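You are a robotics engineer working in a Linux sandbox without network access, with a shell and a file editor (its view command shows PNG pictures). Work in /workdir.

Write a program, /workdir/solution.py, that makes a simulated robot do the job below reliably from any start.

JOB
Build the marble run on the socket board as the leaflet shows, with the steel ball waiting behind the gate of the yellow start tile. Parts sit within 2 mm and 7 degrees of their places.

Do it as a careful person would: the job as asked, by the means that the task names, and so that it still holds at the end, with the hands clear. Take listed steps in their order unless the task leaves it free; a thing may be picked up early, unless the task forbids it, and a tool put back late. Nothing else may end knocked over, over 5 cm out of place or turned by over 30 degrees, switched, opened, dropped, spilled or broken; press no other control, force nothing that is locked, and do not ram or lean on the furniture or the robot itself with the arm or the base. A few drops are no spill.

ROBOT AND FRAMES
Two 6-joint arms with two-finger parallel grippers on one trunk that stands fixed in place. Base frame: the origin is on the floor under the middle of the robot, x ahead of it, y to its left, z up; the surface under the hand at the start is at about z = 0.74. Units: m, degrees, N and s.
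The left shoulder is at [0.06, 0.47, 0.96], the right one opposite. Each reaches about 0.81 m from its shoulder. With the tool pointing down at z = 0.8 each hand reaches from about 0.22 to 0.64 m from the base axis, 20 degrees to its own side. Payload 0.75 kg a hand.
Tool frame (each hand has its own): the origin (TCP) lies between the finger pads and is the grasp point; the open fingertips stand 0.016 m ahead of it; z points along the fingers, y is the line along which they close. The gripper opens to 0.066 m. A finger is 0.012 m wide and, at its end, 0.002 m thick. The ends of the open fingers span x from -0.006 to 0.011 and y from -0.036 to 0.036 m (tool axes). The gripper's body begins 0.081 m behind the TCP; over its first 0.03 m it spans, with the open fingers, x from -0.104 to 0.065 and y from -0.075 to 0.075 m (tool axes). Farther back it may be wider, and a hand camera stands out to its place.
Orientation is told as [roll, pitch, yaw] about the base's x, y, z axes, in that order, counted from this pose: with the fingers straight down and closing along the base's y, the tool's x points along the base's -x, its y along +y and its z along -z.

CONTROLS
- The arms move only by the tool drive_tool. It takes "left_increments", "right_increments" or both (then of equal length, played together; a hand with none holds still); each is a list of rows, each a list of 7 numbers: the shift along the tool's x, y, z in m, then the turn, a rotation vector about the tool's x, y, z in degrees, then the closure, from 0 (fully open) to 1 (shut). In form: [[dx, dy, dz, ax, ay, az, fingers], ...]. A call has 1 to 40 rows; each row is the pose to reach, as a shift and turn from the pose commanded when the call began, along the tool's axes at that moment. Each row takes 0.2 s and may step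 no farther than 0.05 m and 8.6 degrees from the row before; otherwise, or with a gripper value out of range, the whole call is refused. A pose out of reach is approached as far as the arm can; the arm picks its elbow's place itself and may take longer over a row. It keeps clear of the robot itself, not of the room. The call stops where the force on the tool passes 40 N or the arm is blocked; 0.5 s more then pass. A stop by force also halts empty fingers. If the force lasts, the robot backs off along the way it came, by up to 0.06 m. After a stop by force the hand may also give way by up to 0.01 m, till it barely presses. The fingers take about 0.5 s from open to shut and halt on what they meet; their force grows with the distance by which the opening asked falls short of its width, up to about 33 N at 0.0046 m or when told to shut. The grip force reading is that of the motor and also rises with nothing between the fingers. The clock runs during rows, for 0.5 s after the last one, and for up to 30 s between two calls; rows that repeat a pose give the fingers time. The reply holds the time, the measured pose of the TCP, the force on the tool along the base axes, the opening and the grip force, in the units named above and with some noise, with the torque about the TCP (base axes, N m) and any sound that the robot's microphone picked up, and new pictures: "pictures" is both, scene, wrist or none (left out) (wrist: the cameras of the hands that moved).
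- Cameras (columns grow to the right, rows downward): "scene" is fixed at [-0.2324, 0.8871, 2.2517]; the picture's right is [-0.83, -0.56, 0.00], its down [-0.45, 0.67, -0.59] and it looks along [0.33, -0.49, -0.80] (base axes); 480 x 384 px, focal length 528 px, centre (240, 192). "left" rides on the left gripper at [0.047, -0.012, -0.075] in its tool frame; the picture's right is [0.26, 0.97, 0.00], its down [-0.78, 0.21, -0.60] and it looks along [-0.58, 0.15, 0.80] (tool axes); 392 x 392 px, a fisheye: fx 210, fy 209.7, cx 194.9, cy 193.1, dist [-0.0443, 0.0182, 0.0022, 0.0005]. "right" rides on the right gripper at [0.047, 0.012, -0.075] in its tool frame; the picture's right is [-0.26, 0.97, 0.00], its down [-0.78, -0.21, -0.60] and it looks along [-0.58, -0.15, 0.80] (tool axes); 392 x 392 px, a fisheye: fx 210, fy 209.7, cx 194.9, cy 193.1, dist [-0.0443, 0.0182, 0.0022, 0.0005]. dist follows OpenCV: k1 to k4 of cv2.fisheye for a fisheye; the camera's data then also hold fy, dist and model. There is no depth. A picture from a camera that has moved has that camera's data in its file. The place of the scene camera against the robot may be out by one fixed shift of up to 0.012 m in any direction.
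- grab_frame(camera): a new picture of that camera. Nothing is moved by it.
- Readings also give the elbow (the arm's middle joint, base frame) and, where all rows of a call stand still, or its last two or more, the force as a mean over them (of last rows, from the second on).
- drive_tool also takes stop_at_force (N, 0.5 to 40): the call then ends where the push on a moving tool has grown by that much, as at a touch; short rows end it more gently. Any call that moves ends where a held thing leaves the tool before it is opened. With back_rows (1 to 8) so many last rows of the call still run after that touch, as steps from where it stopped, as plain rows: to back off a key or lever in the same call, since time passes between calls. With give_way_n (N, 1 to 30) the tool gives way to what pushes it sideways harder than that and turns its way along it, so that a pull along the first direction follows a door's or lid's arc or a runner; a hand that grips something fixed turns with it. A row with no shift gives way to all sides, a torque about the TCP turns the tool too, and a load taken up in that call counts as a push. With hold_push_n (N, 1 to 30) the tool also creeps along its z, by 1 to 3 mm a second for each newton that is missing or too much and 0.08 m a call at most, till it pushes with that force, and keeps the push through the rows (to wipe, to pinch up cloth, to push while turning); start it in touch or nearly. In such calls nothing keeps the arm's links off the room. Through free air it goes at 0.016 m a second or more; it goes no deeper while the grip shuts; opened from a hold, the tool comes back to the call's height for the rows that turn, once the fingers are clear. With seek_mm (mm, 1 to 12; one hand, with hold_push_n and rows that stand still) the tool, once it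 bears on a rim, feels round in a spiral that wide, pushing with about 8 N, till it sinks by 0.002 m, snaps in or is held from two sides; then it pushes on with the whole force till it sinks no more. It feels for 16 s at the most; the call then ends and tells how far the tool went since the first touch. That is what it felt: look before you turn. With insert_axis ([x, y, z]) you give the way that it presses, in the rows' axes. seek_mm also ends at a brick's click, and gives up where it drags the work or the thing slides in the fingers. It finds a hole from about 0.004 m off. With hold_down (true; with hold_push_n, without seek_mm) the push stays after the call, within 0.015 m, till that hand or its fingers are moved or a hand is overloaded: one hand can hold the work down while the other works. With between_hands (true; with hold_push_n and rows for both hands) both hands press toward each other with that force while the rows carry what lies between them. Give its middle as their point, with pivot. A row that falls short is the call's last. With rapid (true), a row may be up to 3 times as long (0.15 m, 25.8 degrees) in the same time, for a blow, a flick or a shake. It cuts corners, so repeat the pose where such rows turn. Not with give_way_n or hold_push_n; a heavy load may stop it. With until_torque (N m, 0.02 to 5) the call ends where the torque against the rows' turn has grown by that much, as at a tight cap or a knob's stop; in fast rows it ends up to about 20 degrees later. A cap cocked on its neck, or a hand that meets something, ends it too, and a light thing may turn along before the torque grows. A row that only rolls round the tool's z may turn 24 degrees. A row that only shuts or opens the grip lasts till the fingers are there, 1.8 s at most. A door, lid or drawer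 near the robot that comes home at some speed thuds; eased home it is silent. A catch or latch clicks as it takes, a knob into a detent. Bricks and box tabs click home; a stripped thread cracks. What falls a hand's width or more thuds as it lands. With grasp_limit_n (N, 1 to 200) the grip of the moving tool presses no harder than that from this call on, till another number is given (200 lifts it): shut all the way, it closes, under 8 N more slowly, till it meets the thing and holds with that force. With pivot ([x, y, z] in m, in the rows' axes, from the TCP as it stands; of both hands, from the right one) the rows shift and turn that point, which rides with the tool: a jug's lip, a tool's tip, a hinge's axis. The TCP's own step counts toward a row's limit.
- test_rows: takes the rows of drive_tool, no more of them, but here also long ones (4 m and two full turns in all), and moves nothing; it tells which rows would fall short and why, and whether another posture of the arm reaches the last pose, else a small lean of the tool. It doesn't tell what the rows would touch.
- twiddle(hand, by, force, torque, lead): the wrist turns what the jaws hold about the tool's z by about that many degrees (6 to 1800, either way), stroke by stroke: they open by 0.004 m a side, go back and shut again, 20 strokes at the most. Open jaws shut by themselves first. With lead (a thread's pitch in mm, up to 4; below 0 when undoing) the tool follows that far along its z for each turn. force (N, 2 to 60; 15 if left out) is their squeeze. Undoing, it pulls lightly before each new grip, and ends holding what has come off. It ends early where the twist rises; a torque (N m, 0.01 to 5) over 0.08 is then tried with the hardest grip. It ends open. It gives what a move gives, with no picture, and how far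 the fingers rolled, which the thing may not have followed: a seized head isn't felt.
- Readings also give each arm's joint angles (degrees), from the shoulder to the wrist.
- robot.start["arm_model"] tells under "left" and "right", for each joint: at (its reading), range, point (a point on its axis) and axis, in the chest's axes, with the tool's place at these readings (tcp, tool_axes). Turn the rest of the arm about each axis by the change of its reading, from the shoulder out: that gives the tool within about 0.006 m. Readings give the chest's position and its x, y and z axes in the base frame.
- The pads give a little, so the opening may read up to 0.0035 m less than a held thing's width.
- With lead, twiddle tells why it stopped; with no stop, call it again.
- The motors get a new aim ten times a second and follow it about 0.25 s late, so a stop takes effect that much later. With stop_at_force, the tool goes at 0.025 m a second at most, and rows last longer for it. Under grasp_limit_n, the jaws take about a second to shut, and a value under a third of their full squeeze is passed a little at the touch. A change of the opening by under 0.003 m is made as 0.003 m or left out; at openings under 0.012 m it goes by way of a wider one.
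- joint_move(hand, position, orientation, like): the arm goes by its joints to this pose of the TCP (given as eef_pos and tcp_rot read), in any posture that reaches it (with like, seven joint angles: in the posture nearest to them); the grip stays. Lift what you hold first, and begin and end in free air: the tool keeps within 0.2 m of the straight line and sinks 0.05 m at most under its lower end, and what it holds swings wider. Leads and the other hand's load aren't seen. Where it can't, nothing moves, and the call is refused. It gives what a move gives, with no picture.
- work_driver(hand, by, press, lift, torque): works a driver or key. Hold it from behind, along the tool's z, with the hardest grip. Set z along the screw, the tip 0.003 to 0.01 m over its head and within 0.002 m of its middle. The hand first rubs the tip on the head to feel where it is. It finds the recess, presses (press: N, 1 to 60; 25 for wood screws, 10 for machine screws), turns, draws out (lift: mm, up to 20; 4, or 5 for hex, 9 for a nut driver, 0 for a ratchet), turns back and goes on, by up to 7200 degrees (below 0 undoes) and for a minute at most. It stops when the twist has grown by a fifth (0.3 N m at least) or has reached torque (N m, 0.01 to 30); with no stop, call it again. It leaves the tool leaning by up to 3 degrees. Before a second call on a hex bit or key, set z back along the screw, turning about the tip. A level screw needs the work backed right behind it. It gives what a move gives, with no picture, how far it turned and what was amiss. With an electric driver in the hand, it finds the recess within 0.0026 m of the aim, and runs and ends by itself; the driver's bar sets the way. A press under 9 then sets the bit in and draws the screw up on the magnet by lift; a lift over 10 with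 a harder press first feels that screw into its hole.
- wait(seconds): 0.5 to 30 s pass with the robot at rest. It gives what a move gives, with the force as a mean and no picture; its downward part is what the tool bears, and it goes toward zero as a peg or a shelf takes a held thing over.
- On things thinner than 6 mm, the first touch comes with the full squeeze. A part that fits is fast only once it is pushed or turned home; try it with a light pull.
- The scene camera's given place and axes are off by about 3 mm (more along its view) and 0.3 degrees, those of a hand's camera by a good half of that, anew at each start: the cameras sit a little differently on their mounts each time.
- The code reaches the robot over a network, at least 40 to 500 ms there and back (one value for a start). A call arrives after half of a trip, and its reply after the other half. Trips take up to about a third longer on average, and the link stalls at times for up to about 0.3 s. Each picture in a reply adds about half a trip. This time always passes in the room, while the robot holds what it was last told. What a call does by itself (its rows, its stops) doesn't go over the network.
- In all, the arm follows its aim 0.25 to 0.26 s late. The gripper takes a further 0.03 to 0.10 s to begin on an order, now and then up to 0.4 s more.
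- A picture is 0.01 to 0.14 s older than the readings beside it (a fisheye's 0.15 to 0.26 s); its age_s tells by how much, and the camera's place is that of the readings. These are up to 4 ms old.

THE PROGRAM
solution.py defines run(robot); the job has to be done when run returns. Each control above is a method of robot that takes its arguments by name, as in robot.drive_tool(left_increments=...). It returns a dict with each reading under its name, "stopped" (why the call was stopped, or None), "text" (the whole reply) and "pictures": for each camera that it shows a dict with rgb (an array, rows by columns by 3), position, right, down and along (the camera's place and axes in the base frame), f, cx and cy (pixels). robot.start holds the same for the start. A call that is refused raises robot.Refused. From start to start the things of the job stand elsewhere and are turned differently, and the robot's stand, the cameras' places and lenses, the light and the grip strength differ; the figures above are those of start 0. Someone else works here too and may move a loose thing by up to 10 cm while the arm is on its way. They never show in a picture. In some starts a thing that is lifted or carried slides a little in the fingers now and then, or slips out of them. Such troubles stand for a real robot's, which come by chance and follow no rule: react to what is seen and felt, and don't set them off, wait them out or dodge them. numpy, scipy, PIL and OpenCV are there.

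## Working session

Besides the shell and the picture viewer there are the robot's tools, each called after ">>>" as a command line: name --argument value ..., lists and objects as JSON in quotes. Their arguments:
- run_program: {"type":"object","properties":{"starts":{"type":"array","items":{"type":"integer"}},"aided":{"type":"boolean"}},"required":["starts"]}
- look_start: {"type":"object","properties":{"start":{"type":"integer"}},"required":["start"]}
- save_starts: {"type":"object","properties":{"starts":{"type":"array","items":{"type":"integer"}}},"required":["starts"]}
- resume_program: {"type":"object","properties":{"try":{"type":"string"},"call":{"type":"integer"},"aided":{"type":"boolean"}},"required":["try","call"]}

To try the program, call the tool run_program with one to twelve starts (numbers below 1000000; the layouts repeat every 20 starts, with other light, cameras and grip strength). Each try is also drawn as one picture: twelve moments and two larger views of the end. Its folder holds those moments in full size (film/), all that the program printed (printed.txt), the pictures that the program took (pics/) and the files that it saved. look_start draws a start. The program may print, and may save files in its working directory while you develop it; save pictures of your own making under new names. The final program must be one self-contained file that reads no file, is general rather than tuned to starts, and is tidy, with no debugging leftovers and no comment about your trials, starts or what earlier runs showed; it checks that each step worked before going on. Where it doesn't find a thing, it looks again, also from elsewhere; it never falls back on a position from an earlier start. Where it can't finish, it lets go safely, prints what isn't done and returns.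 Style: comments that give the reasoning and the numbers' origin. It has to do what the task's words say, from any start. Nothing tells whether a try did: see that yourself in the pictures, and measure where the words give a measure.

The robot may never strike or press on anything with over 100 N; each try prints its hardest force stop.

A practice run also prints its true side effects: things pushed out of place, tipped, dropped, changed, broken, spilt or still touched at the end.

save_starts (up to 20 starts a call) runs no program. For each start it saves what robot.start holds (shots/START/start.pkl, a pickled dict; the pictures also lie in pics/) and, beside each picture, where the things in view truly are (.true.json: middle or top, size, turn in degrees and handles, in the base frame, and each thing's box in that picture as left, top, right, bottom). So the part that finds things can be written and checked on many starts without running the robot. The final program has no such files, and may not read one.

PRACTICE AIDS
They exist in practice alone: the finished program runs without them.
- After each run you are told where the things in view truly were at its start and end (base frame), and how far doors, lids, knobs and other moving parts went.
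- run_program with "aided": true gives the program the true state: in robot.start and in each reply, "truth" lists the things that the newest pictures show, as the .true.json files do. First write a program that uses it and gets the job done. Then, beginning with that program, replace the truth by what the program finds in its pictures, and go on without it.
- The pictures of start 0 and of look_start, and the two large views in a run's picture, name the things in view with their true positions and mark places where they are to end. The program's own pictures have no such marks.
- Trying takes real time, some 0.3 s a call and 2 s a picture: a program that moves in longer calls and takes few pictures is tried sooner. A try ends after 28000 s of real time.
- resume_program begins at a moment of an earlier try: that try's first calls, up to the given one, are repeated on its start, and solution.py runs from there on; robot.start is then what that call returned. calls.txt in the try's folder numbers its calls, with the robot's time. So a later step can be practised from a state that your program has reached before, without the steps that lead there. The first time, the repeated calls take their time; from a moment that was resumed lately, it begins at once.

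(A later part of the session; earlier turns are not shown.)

View /workdir/v/a.png

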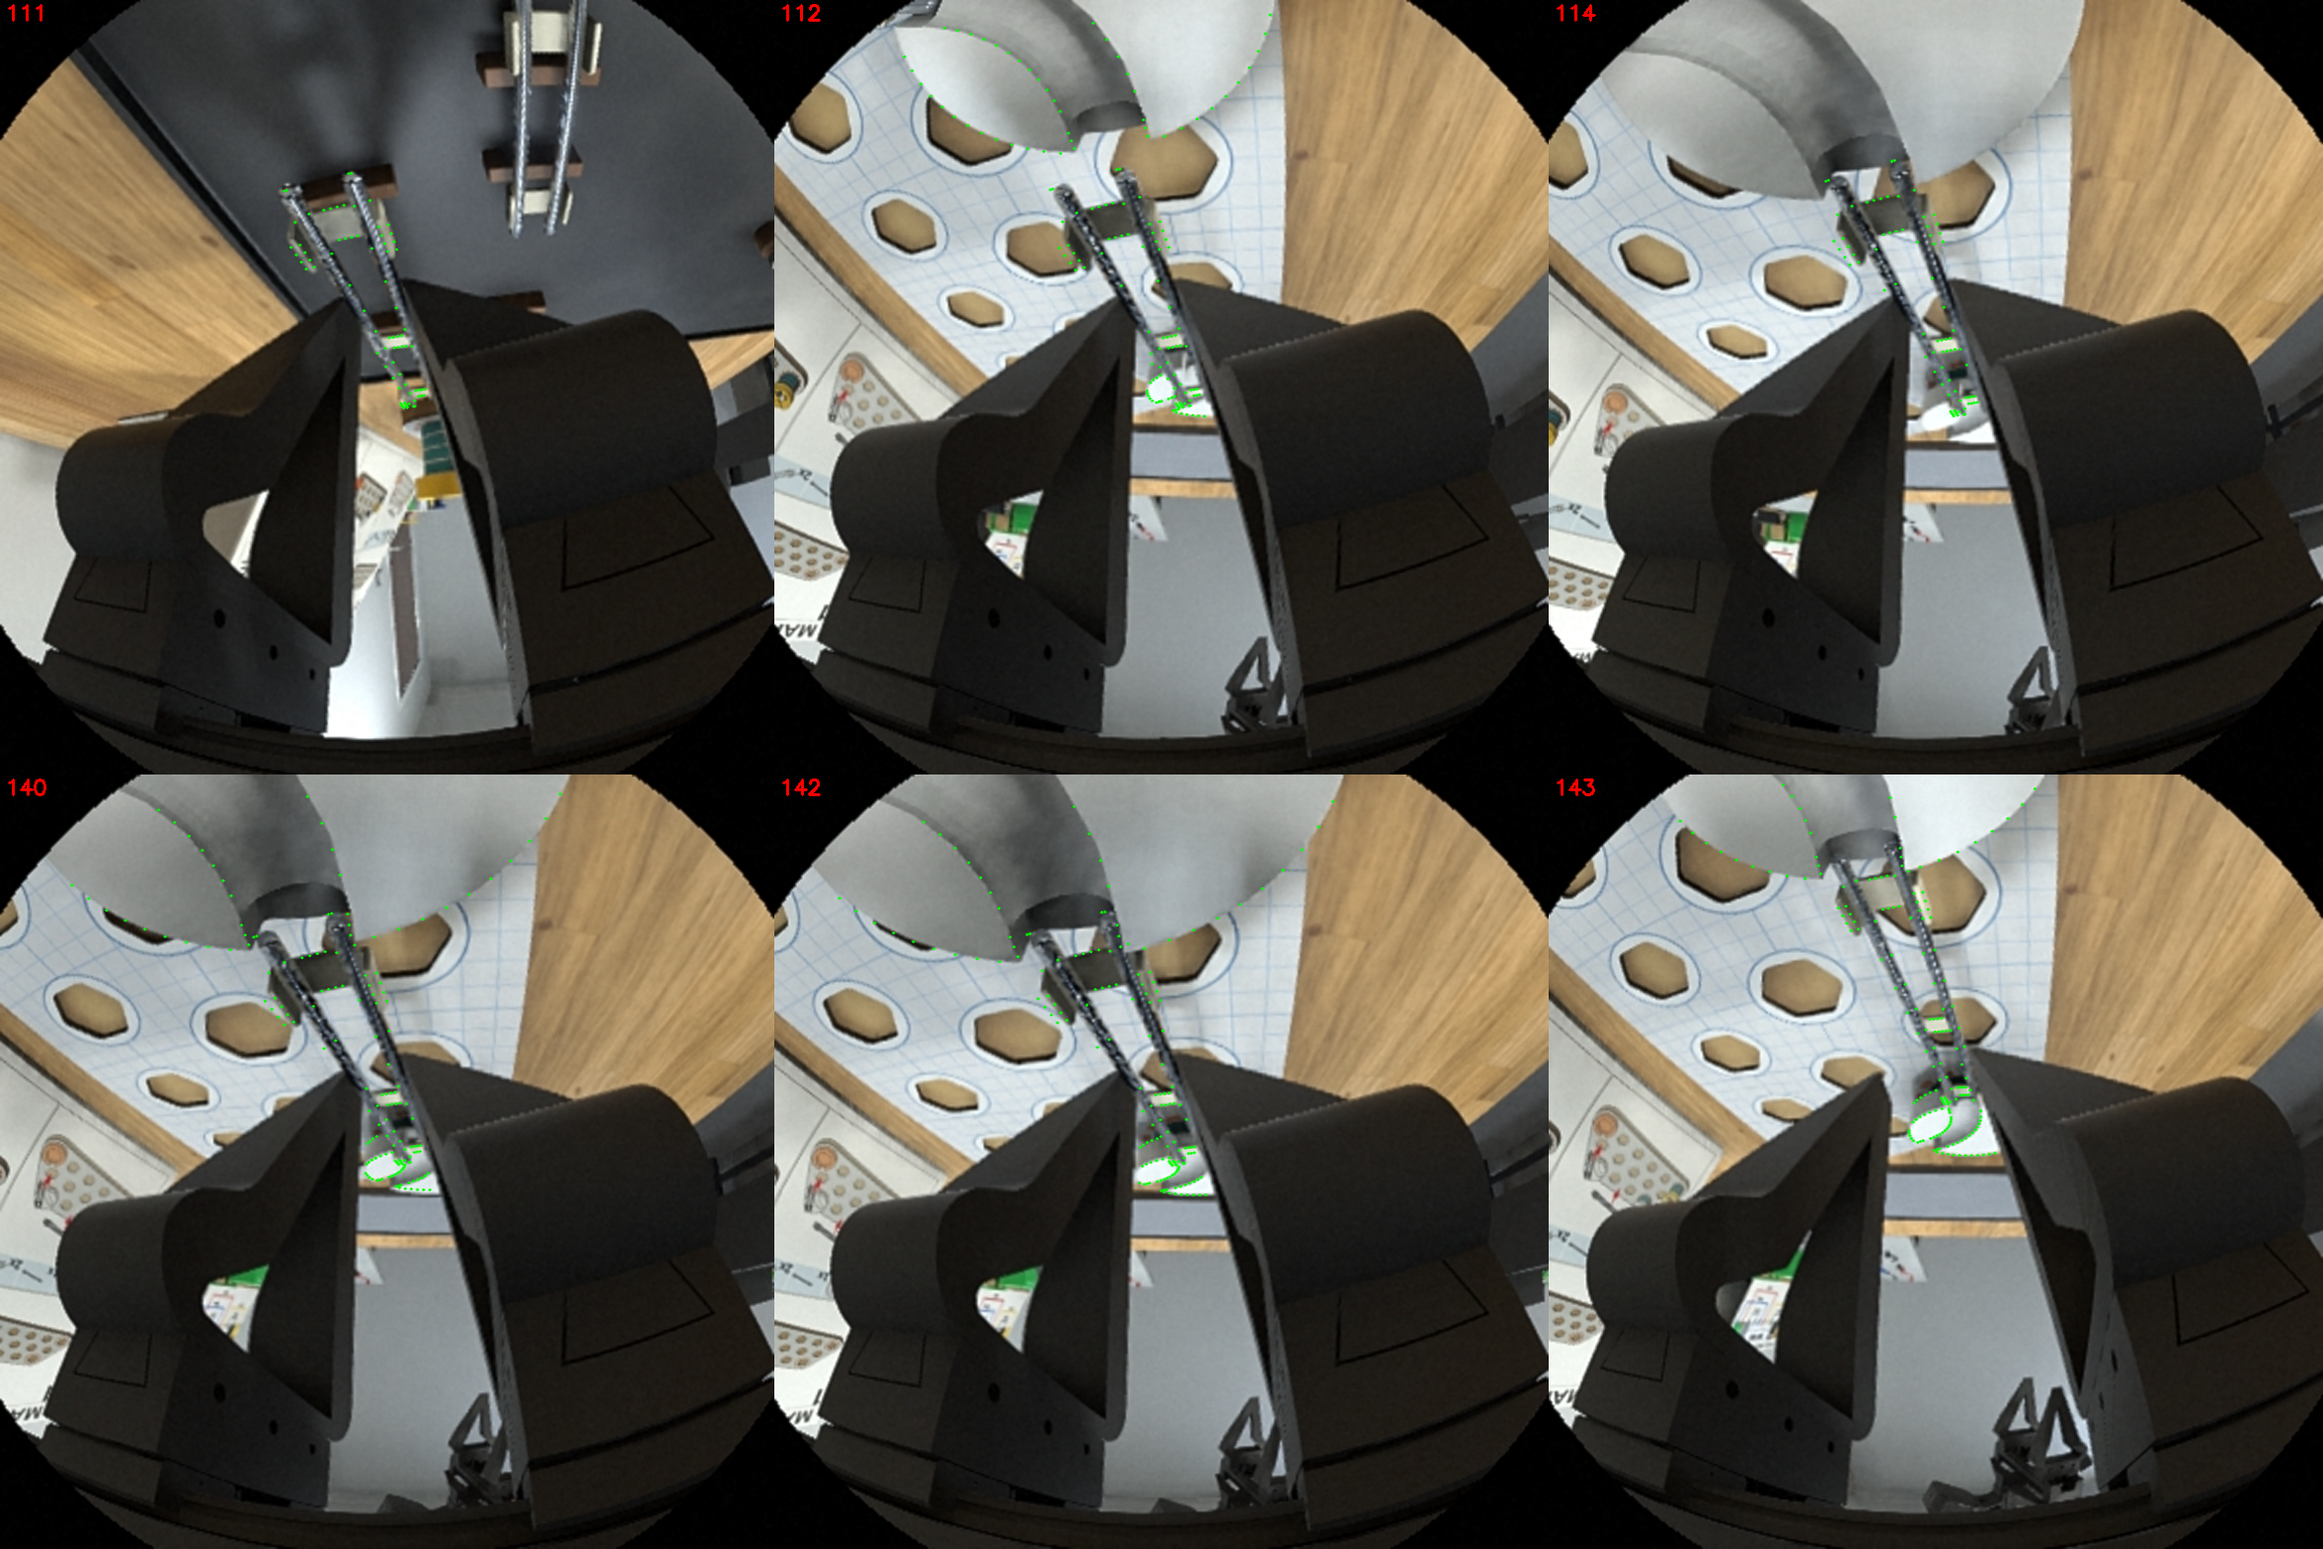

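```bash
cd /workdir && wc -l src/* && cat src/70_job.py
```

```text
  100 src/10_geometry.py
  113 src/20_linkage.py
  226 src/30_pictures.py
   79 src/35_hand.py
  109 src/40_board.py
  418 src/45_parts.py
  169 src/50_arm.py
  173 src/55_site.py
   92 src/60_plan.py
  387 src/70_job.py
 1866 total
# --------------------------------------------------------------------------
# The job
# --------------------------------------------------------------------------

SAFE_Z = TABLE_Z + 0.15   # a TCP at this height keeps the hand and its load over the finished run
MOST_CARRIES = 70         # the 16 parts take up to about 26, counting those to places in between
MOST_REPEATS = 4          # of the same trouble at the same step


class Builder:
    def __init__(self, robot):
        self.calibration = Calibration()
        self.arms = [Arm(robot, side, self.calibration) for side in ("right", "left")]
        self.busy = list(self.arms)   # the arms that are not parked
        self.site = self.planner = None
        self.load = None              # the part in the fingers

    # Getting about

    def rise(self, arm):
        """Go straight up out of the work."""
        if arm.tool[2, 3] < SAFE_Z - 0.01:
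            arm.move(shift(z=SAFE_Z - arm.tool[2, 3]) @ arm.tool)

    def park(self, arm):
        self.rise(arm)
        spot = shoulder(arm.side) + (0.28, -0.06 * SIDE[arm.side], 0.0)
        arm.swing(arm.linkage.solve(tool_pose(spot, bearing(arm.side, spot))))
        self.busy.remove(arm)

    def engage(self, arm):
        """Only one arm is over the table at a time."""
        for other in list(self.busy):
            if other is not arm:
                self.park(other)
        self.busy = [arm]

    def travel(self, arm, goal):
        """Go to a pose near the work, as low as is safe, since a part that slips from a low hand stays upright."""
        self.engage(arm)
        points, load = hand_points(arm.gap), self.load
        if load:
            points = np.r_[points, carry(load.held, load.kind.hull)]
        start = arm.tool
        for height in np.arange(min(start[2, 3], goal[2, 3]), SAFE_Z + 0.05, 0.01):
            up, over = (shift(z=max(0, height - pose[2, 3])) @ pose for pose in (start, goal))
            path = arm.sweep(up, over, 0.15 if load else 0.25)
            tools = np.array([arm.linkage.tool(q) for q in path])
            # On the way the joints trail their commands by up to a centimetre.
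            if self.site.is_clear(carry(tools, points), 15 * MM, 11 * MM, load, TRAY_Z, leaflet=False).all():
                break
        rising = arm.straight(start, up, 0.1) if up[2, 3] > start[2, 3] else []
        sinking = arm.straight(over, goal, 0.1) if over[2, 3] > goal[2, 3] else []
        arm.follow(rising + rising[-1:] + path + path[-1:] + sinking)

    @staticmethod
    def reachable_view(arm, spot, twist, tilt, roll=0.0):
        """A tool pose at the spot, twisted from the arm's bearing; drawn back or righted as far as the arm needs."""
        heading = bearing(arm.side, spot)
        changes = sorted(itertools.product(range(25), range(9)), key=lambda change: change[0] + 2 * change[1])
        for back, righted in changes:
            position = spot - 0.01 * back * np.array([np.cos(heading), np.sin(heading), 0])
            pose = tool_pose(position, heading + twist, tilt - 5 * DEG * righted, roll)
            if arm.can_reach(pose, 2 * DEG):
                return pose
        raise Trouble(f"the {arm.side} arm finds no pose to look from")

    # Finding things

    def find_board(self, arm, built=()):
        """Find the board from high up, trying several poses."""
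        self.engage(arm)
        self.rise(arm)
        s = SIDE[arm.side]
        for x, y, z, tilt in ((0.42, 0.08, 0.96, 22), (0.36, 0.1, 1.0, 10), (0.46, 0.2, 0.98, 25), (0.38, -0.02, 1.0, 30)):
            arm.swing(arm.linkage.solve(tool_pose((x, s * y, z), -s * 15 * DEG, tilt * DEG)))
            fit = search_board(arm.look(), built)
            if fit:
                return fit
        raise Trouble("the socket board was not found")

    def calibrate(self, arm):
        """Look at the board from postures like those of the work, the first of them well above it."""
        fit = self.find_board(arm)
        mount = find_mount(arm.side, [arm.picture, arm.robot.start["pictures"][arm.side]], arm.gap)
        fit = fit._replace(pose=arm.tool @ mount @ inv(arm.tool @ arm.mount) @ fit.pose)
        arm.mount = mount
        s, missed = SIDE[arm.side], 0
        self.note_board(arm, fit)
        middle = self.calibration.board[:3, 3]
        for forward, out, up, twist, tilt, roll in (
                (0.0, 0.08, 0.12, 20, 15, 0), (-0.01, 0.12, 0.06, -50, 0, 0), (-0.02, 0.1, 0.05, 90, 0, 0),
                (0.0, 0.03, 0.05, 0, 33, 0), (0.03, 0.09, 0.04, 30, 15, -15), (-0.14, 0.22, 0.07, 0, 15, 0)):
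            pose = self.reachable_view(arm, middle + (forward, s * out, up), s * twist * DEG, tilt * DEG, s * roll * DEG)
            arm.follow(arm.sweep(arm.tool, pose))
            fit = fit_edges(arm.look(), self.calibration.board, SOCKET_EDGES, slack(10, 10, 3, 3), (10, 7, 5, 3, 2, 1.5))
            if fit.holds(0.8, 60):
                self.note_board(arm, fit)
            elif (missed := missed + 1) > 1:
                raise Trouble("the board is not where it was")

    def note_board(self, arm, fit):
        self.calibration.add(arm.side, arm.q, fit)
        # Six errors of one standard deviation each come to 2.5.
        if self.calibration.worst_miss() > 10:
            raise Trouble("the board has moved between two pictures")

    def survey_views(self, arm):
        """Yield pictures of the arm's side of the table, its tray first."""
        s = SIDE[arm.side]
        for forward, out in ((-0.06, 0.33), (0.06, 0.33), (0.02, 0.1), (-0.12, 0.1), (0.0, 0.24), (0.0, 0.45), (-0.14, 0.4)):
            self.engage(arm)
            self.rise(arm)
            spot = np.array([self.site.board[0, 3] + forward, s * out, BOARD_Z + 0.15])
            arm.follow(arm.sweep(arm.tool, self.reachable_view(arm, spot, -bearing(arm.side, spot), 10 * DEG)))
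            yield arm.look()

    def find(self, kind):
        """The loose parts of a kind.  The arm on whose side they are laid out looks first, and at all of its tray."""
        site = self.site
        if site.missing(kind) > 0:
            neighbours = [other for other in KINDS if (other is RISER) == (kind is RISER)]
            views = itertools.chain(*map(self.survey_views, self.arms[::-1] if kind is RISER else self.arms))
            for number, shot in enumerate(views):
                site.scan(shot, neighbours)
                if all(site.missing(other) <= 0 for other in (neighbours if number < 1 else [kind])):
                    break
        parts = [part for part in site.loose if part.kind is kind]
        if not parts:
            raise Trouble(f"no {kind.name} was found")
        # One that lies on the board or close by would be in the way.
        return [part for part in parts if apart(part.pose, site.board) < 0.19] or parts

    def sight(self, shot, part):
        """A loose part's pose, close to where it was last seen; a slight lean is more likely the picture's than its own."""
        yaw = 10 if isinstance(part.kind, Disc) else 3
        fit = locate(shot.behind(self.site.solids(part)), part.kind, part.pose, slack(3, 1.5, 2, yaw), slack(5, 5, 10, 2 * yaw))
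        if not fit.holds(part.kind.likely):
            raise Trouble(f"the {part.kind.name} is no longer where it was seen")
        return fit.pose if lean_of(fit.pose) > 4 * DEG else level(*fit.pose[:3, 3], yaw_of(fit.pose))

    def range_ball(self, arm, shot, ball):
        """The ball is too small to tell its height by its size; a second line of sight tells it to about 1 mm."""
        hover = arm.tool
        views = [hover @ shift(-15 * MM, side * 26 * MM) for side in (-1, 1)]
        views = [view for view in views if arm.can_reach(view) and self.site.hand_is_clear(view[None], arm.gap, ball)[0]]
        if views:
            arm.move(views[0])
            second = arm.look()
            seen = self.sight(second, ball)
            height = min(np.arange(TABLE_Z + 4 * MM, TABLE_Z + 35 * MM, 0.25 * MM),
                         key=lambda z: apart(shot.along_sight(ball.pose, z), second.along_sight(seen, z)))
            # If that about agrees with where it was thought to lie, the two are equally good.
            agrees = abs(height - ball.pose[2, 3]) < 4 * MM
            ball.pose = shot.along_sight(ball.pose, (height + ball.pose[2, 3]) / 2 if agrees else height)
            arm.move(hover)

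    def sight_load(self, arm, shot):
        """See how the part sits in the fingers now."""
        part = self.load
        if not part.kind.fills(arm.gap):
            raise Trouble(f"the {part.kind.name} has slipped out")
        # The ball mirrors the black fingers, and can't slide far without falling.
        if part.kind is not BALL:
            fit = locate_held(shot, part.kind, arm.tool, part.held)
            if not fit.holds(0.58):
                raise Trouble(f"the {part.kind.name} is not seen in the fingers")
            part.held = inv(arm.tool) @ fit.pose
        part.pose = arm.tool @ part.held

    # Carrying one part

    def approach(self, parts, step):
        """Hover over a part as last seen from there, and return the plan for it."""
        looked = None
        for _ in range(5):
            leg = self.planner.best_leg(parts, self.site.board @ step.seat())
            part, arm, kind = leg.part, leg.arm, leg.part.kind
            hover = shift(z=HOVER) @ part.pose @ leg.grip
            if looked is arm and apart(hover, arm.tool) < 12 * MM and angle_between(hover, arm.tool) < 12 * DEG:
                return leg
            arm.closure = 1 - kind.opening / FULL_GAP
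            self.travel(arm, hover)
            shot = arm.look()
            part.pose = self.sight(shot, part)
            if kind is BALL:
                self.range_ball(arm, shot, part)
            parts, looked = [part], arm
        raise Trouble(f"the {kind.name} does not stay put")

    def pick(self, leg):
        """Take the part and lift it."""
        part, arm, kind = leg.part, leg.arm, leg.part.kind
        grip = part.pose @ leg.grip
        # Just over the part the fingers are centred, so that neither comes down on it.
        entry = shift(z=11 * MM) @ grip
        arm.move(entry, speed=0.06)
        if np.abs(to_step(inv(entry @ PINCH) @ arm.tool @ PINCH)[:2]).max() > 1.3 * MM:
            arm.line_up(PINCH, entry @ PINCH, (1.0 * MM, 3 * DEG, 3 * DEG), tries=5)
        arm.move(grip, speed=0.04)
        for _ in range(2):
            high = (arm.tool @ PINCH - grip @ PINCH)[2, 3]
            if abs(high) > 1.0 * MM:
                arm.lower(high)
        if (arm.tool @ PINCH - grip @ PINCH)[2, 3] > 4 * MM:
            raise Trouble(f"the fingers do not get down beside the {kind.name}")
        part.held, part.taken_at = inv(arm.tool) @ part.pose, arm.tool
        arm.set_gap(0)
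        if not kind.fills(arm.gap):
            raise Trouble(f"the fingers missed the {kind.name}")
        self.load = part
        arm.move(shift(z=HOVER) @ arm.tool, speed=0.06)
        self.sight_load(arm, arm.look())

    def put_down(self, leg):
        """Leave the part at a place in between; there a millimetre more or less doesn't matter."""
        part, arm = leg.part, leg.arm
        self.travel(arm, shift(z=HOVER) @ leg.goal @ inv(part.held))
        self.sight_load(arm, arm.look())
        arm.move(shift(z=2.5 * MM) @ leg.goal @ inv(part.held), speed=0.04)
        arm.lower((arm.tool @ part.held - leg.goal)[2, 3] - 0.5 * MM)
        part.pose = level(*(arm.tool @ part.held)[:2, 3], leg.goal[2, 3], yaw_of(arm.tool @ part.held))
        self.let_go(arm)

    def insert(self, leg, step):
        """Line the part up over its seat and let it drop in.

        Pushed down in the fingers, a part goes in only if it is right to half a millimetre, and
        may shove the loose board; let go just over its seat, it finds its way from 2 mm off.
        """
        part, arm, kind, site = leg.part, leg.arm, leg.part.kind, self.site
        way = inv(site.board @ step.seat()) @ leg.goal
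        step.tries += 1
        self.travel(arm, shift(z=HOVER) @ leg.goal @ inv(part.held))
        for attempt in range(9):
            shot = arm.look()
            self.sight_load(arm, shot)
            goal = shift(z=kind.drop) @ site.track_seat(shot.behind(kind.solids(part.pose)), step) @ way
            miss = to_step(inv(goal) @ part.pose)
            errors = np.array([norm(miss[:2]), norm(miss[3:5]), abs(miss[5])])
            high = (part.pose - goal)[2, 3]
            if high < 1.5 * MM and np.all(errors < (1.7 + 0.3 * attempt) * kind.within):
                self.let_go(arm)
                return
            clear = shift(z=kind.guided - kind.drop + 3 * MM) @ goal
            if part.pose[2, 3] < clear[2, 3] - 1.5 * MM:
                arm.lower((part.pose - clear)[2, 3])
            if high > 10 * MM or norm(miss[:2]) > 3 * MM or norm(miss[3:]) > 4 * DEG:
                arm.move(clear @ inv(part.held), speed=0.05)
            arm.line_up(part.held, goal, kind.within)
            arm.lower((arm.tool @ part.held - goal)[2, 3])
        raise Trouble(f"the {kind.name} does not line up with its seat")

    def let_go(self, arm):
        arm.set_gap(self.load.kind.opening)
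        self.load = None
        arm.move(shift(z=HOVER) @ arm.tool, speed=0.05)

    def check(self, arm, step):
        """Look at a step's seat, and count the step as built if its part sits there; one that lies askew is loose."""
        site, kind = self.site, step.kind
        shot = arm.look()
        step.pose = None
        seat = site.track_seat(shot.behind(kind.solids(site.board @ step.seat())), step)
        fit = locate(shot.behind(site.solids()), kind, seat, kind.play, slack(4, 4, 10, 60 if isinstance(kind, Disc) else 4))
        seat = kind.turned_like(seat, fit.pose)
        miss = to_step(inv(seat) @ fit.pose)
        # At an empty seat about 40 % of the edges match by chance, and more where the fit is free to roam.
        if fit.holds(0.6) and kind.sits(miss):
            step.pose = inv(site.board) @ seat @ level(miss[0], miss[1], 0, miss[5])
        elif not fit.holds(0.75) or miss[2] < -6 * MM and isinstance(kind, Disc):   # that is the riser under it
            return None
        return fit.pose

    def carry(self, step):
        """Take a part to a step's seat, or on its way there."""
        leg = self.approach(self.find(step.kind), step)
        self.pick(leg)
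        if not leg.final:
            self.put_down(leg)
            return
        self.insert(leg, step)
        self.site.loose.remove(leg.part)
        self.check(leg.arm, step)
        if step.pose is None:
            self.examine(step, [leg.arm.tool])

    # Putting things right

    def examine(self, step, views=()):
        """Check a step from close by, and from up to three sides before giving it up."""
        views, askew = list(views), None
        while len(views) < 3:
            arm, view = self.planner.view(step.kind, self.site.board @ step.seat(), views)
            views.append(view)
            arm.closure = 1 - step.kind.opening / FULL_GAP
            self.travel(arm, view)
            pose = self.check(arm, step)
            if step.pose is not None:
                return
            askew = askew if pose is None else pose
        if askew is not None:
            print(f"{step.name}: it lies askew")
            self.site.loose.append(Part(step.kind, askew))

    def inspect(self):
        """Check each part that has none on it, from the top down, and the seat that a part was last brought to."""
        for step in reversed(self.site.steps):
            if step.tries and all(under.pose is not None for under in step.rests_on) and not self.site.carried_by(step):
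                self.examine(step)

    def free_hands(self):
        """Put what is still held back where it was taken, open the fingers and get clear."""
        for arm in self.busy:
            if self.load and self.load.kind.fills(arm.gap):
                try:
                    arm.move(shift(z=HOVER / 2) @ arm.tool, speed=0.05)
                    self.travel(arm, shift(z=HOVER) @ self.load.taken_at)
                    arm.move(shift(z=2 * MM) @ self.load.taken_at, speed=0.03)
                except Trouble as trouble:
                    print(f"Putting the {self.load.kind.name} back: {trouble}")
            self.load = None
            arm.set_gap(min(FULL_GAP, arm.gap + 10 * MM))
            self.rise(arm)

    def recover(self):
        """Whatever went wrong, anything may have moved: find the board, check the run, and forget the loose parts."""
        site = self.site
        self.free_hands()
        site.loose.clear()
        board = self.find_board(self.busy[0], [(step.kind, step.pose) for step in site.built()]).pose
        site.board = level(*board[:2, 3], self.calibration.board[2, 3], yaw_of(board))
        site.track_board(self.busy[0].shot())
        self.inspect()

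    # The whole job

    def prepare(self):
        self.calibration.reset()
        for arm in self.arms:
            self.calibrate(arm)
        self.site = Site(self.calibration.board)
        self.planner = Planner(self.site, self.arms)

    def build(self):
        troubles, troubled = Counter(), False
        for _ in range(MOST_CARRIES):
            try:
                if self.site is None:
                    self.prepare()
                elif troubled:
                    self.recover()
                troubled = False
                if self.site.next_step():
                    self.carry(self.site.next_step())
                if not self.site.next_step():
                    self.inspect()
                if not self.site.next_step():
                    return
            except Trouble as trouble:
                print(f"Trouble: {trouble}")
                troubled = True
                key = str(trouble), self.site and self.site.next_step()
                troubles[key] += 1
                if troubles[key] == MOST_REPEATS:
                    return

    def finish(self):
        """Leave the hands empty and clear of the table, and tell what is missing."""
        try:
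            self.free_hands()
            for arm in list(self.busy):
                self.park(arm)
        except Trouble as trouble:
            print(f"The hands may not be clear: {trouble}")
        if self.site is None:
            print("Not done: nothing is built")
        elif self.site.next_step():
            print("Not done: " + "; ".join(step.name for step in self.site.steps if step.pose is None))


def run(robot):
    builder = Builder(robot)
    try:
        builder.build()
    finally:
        builder.finish()
```

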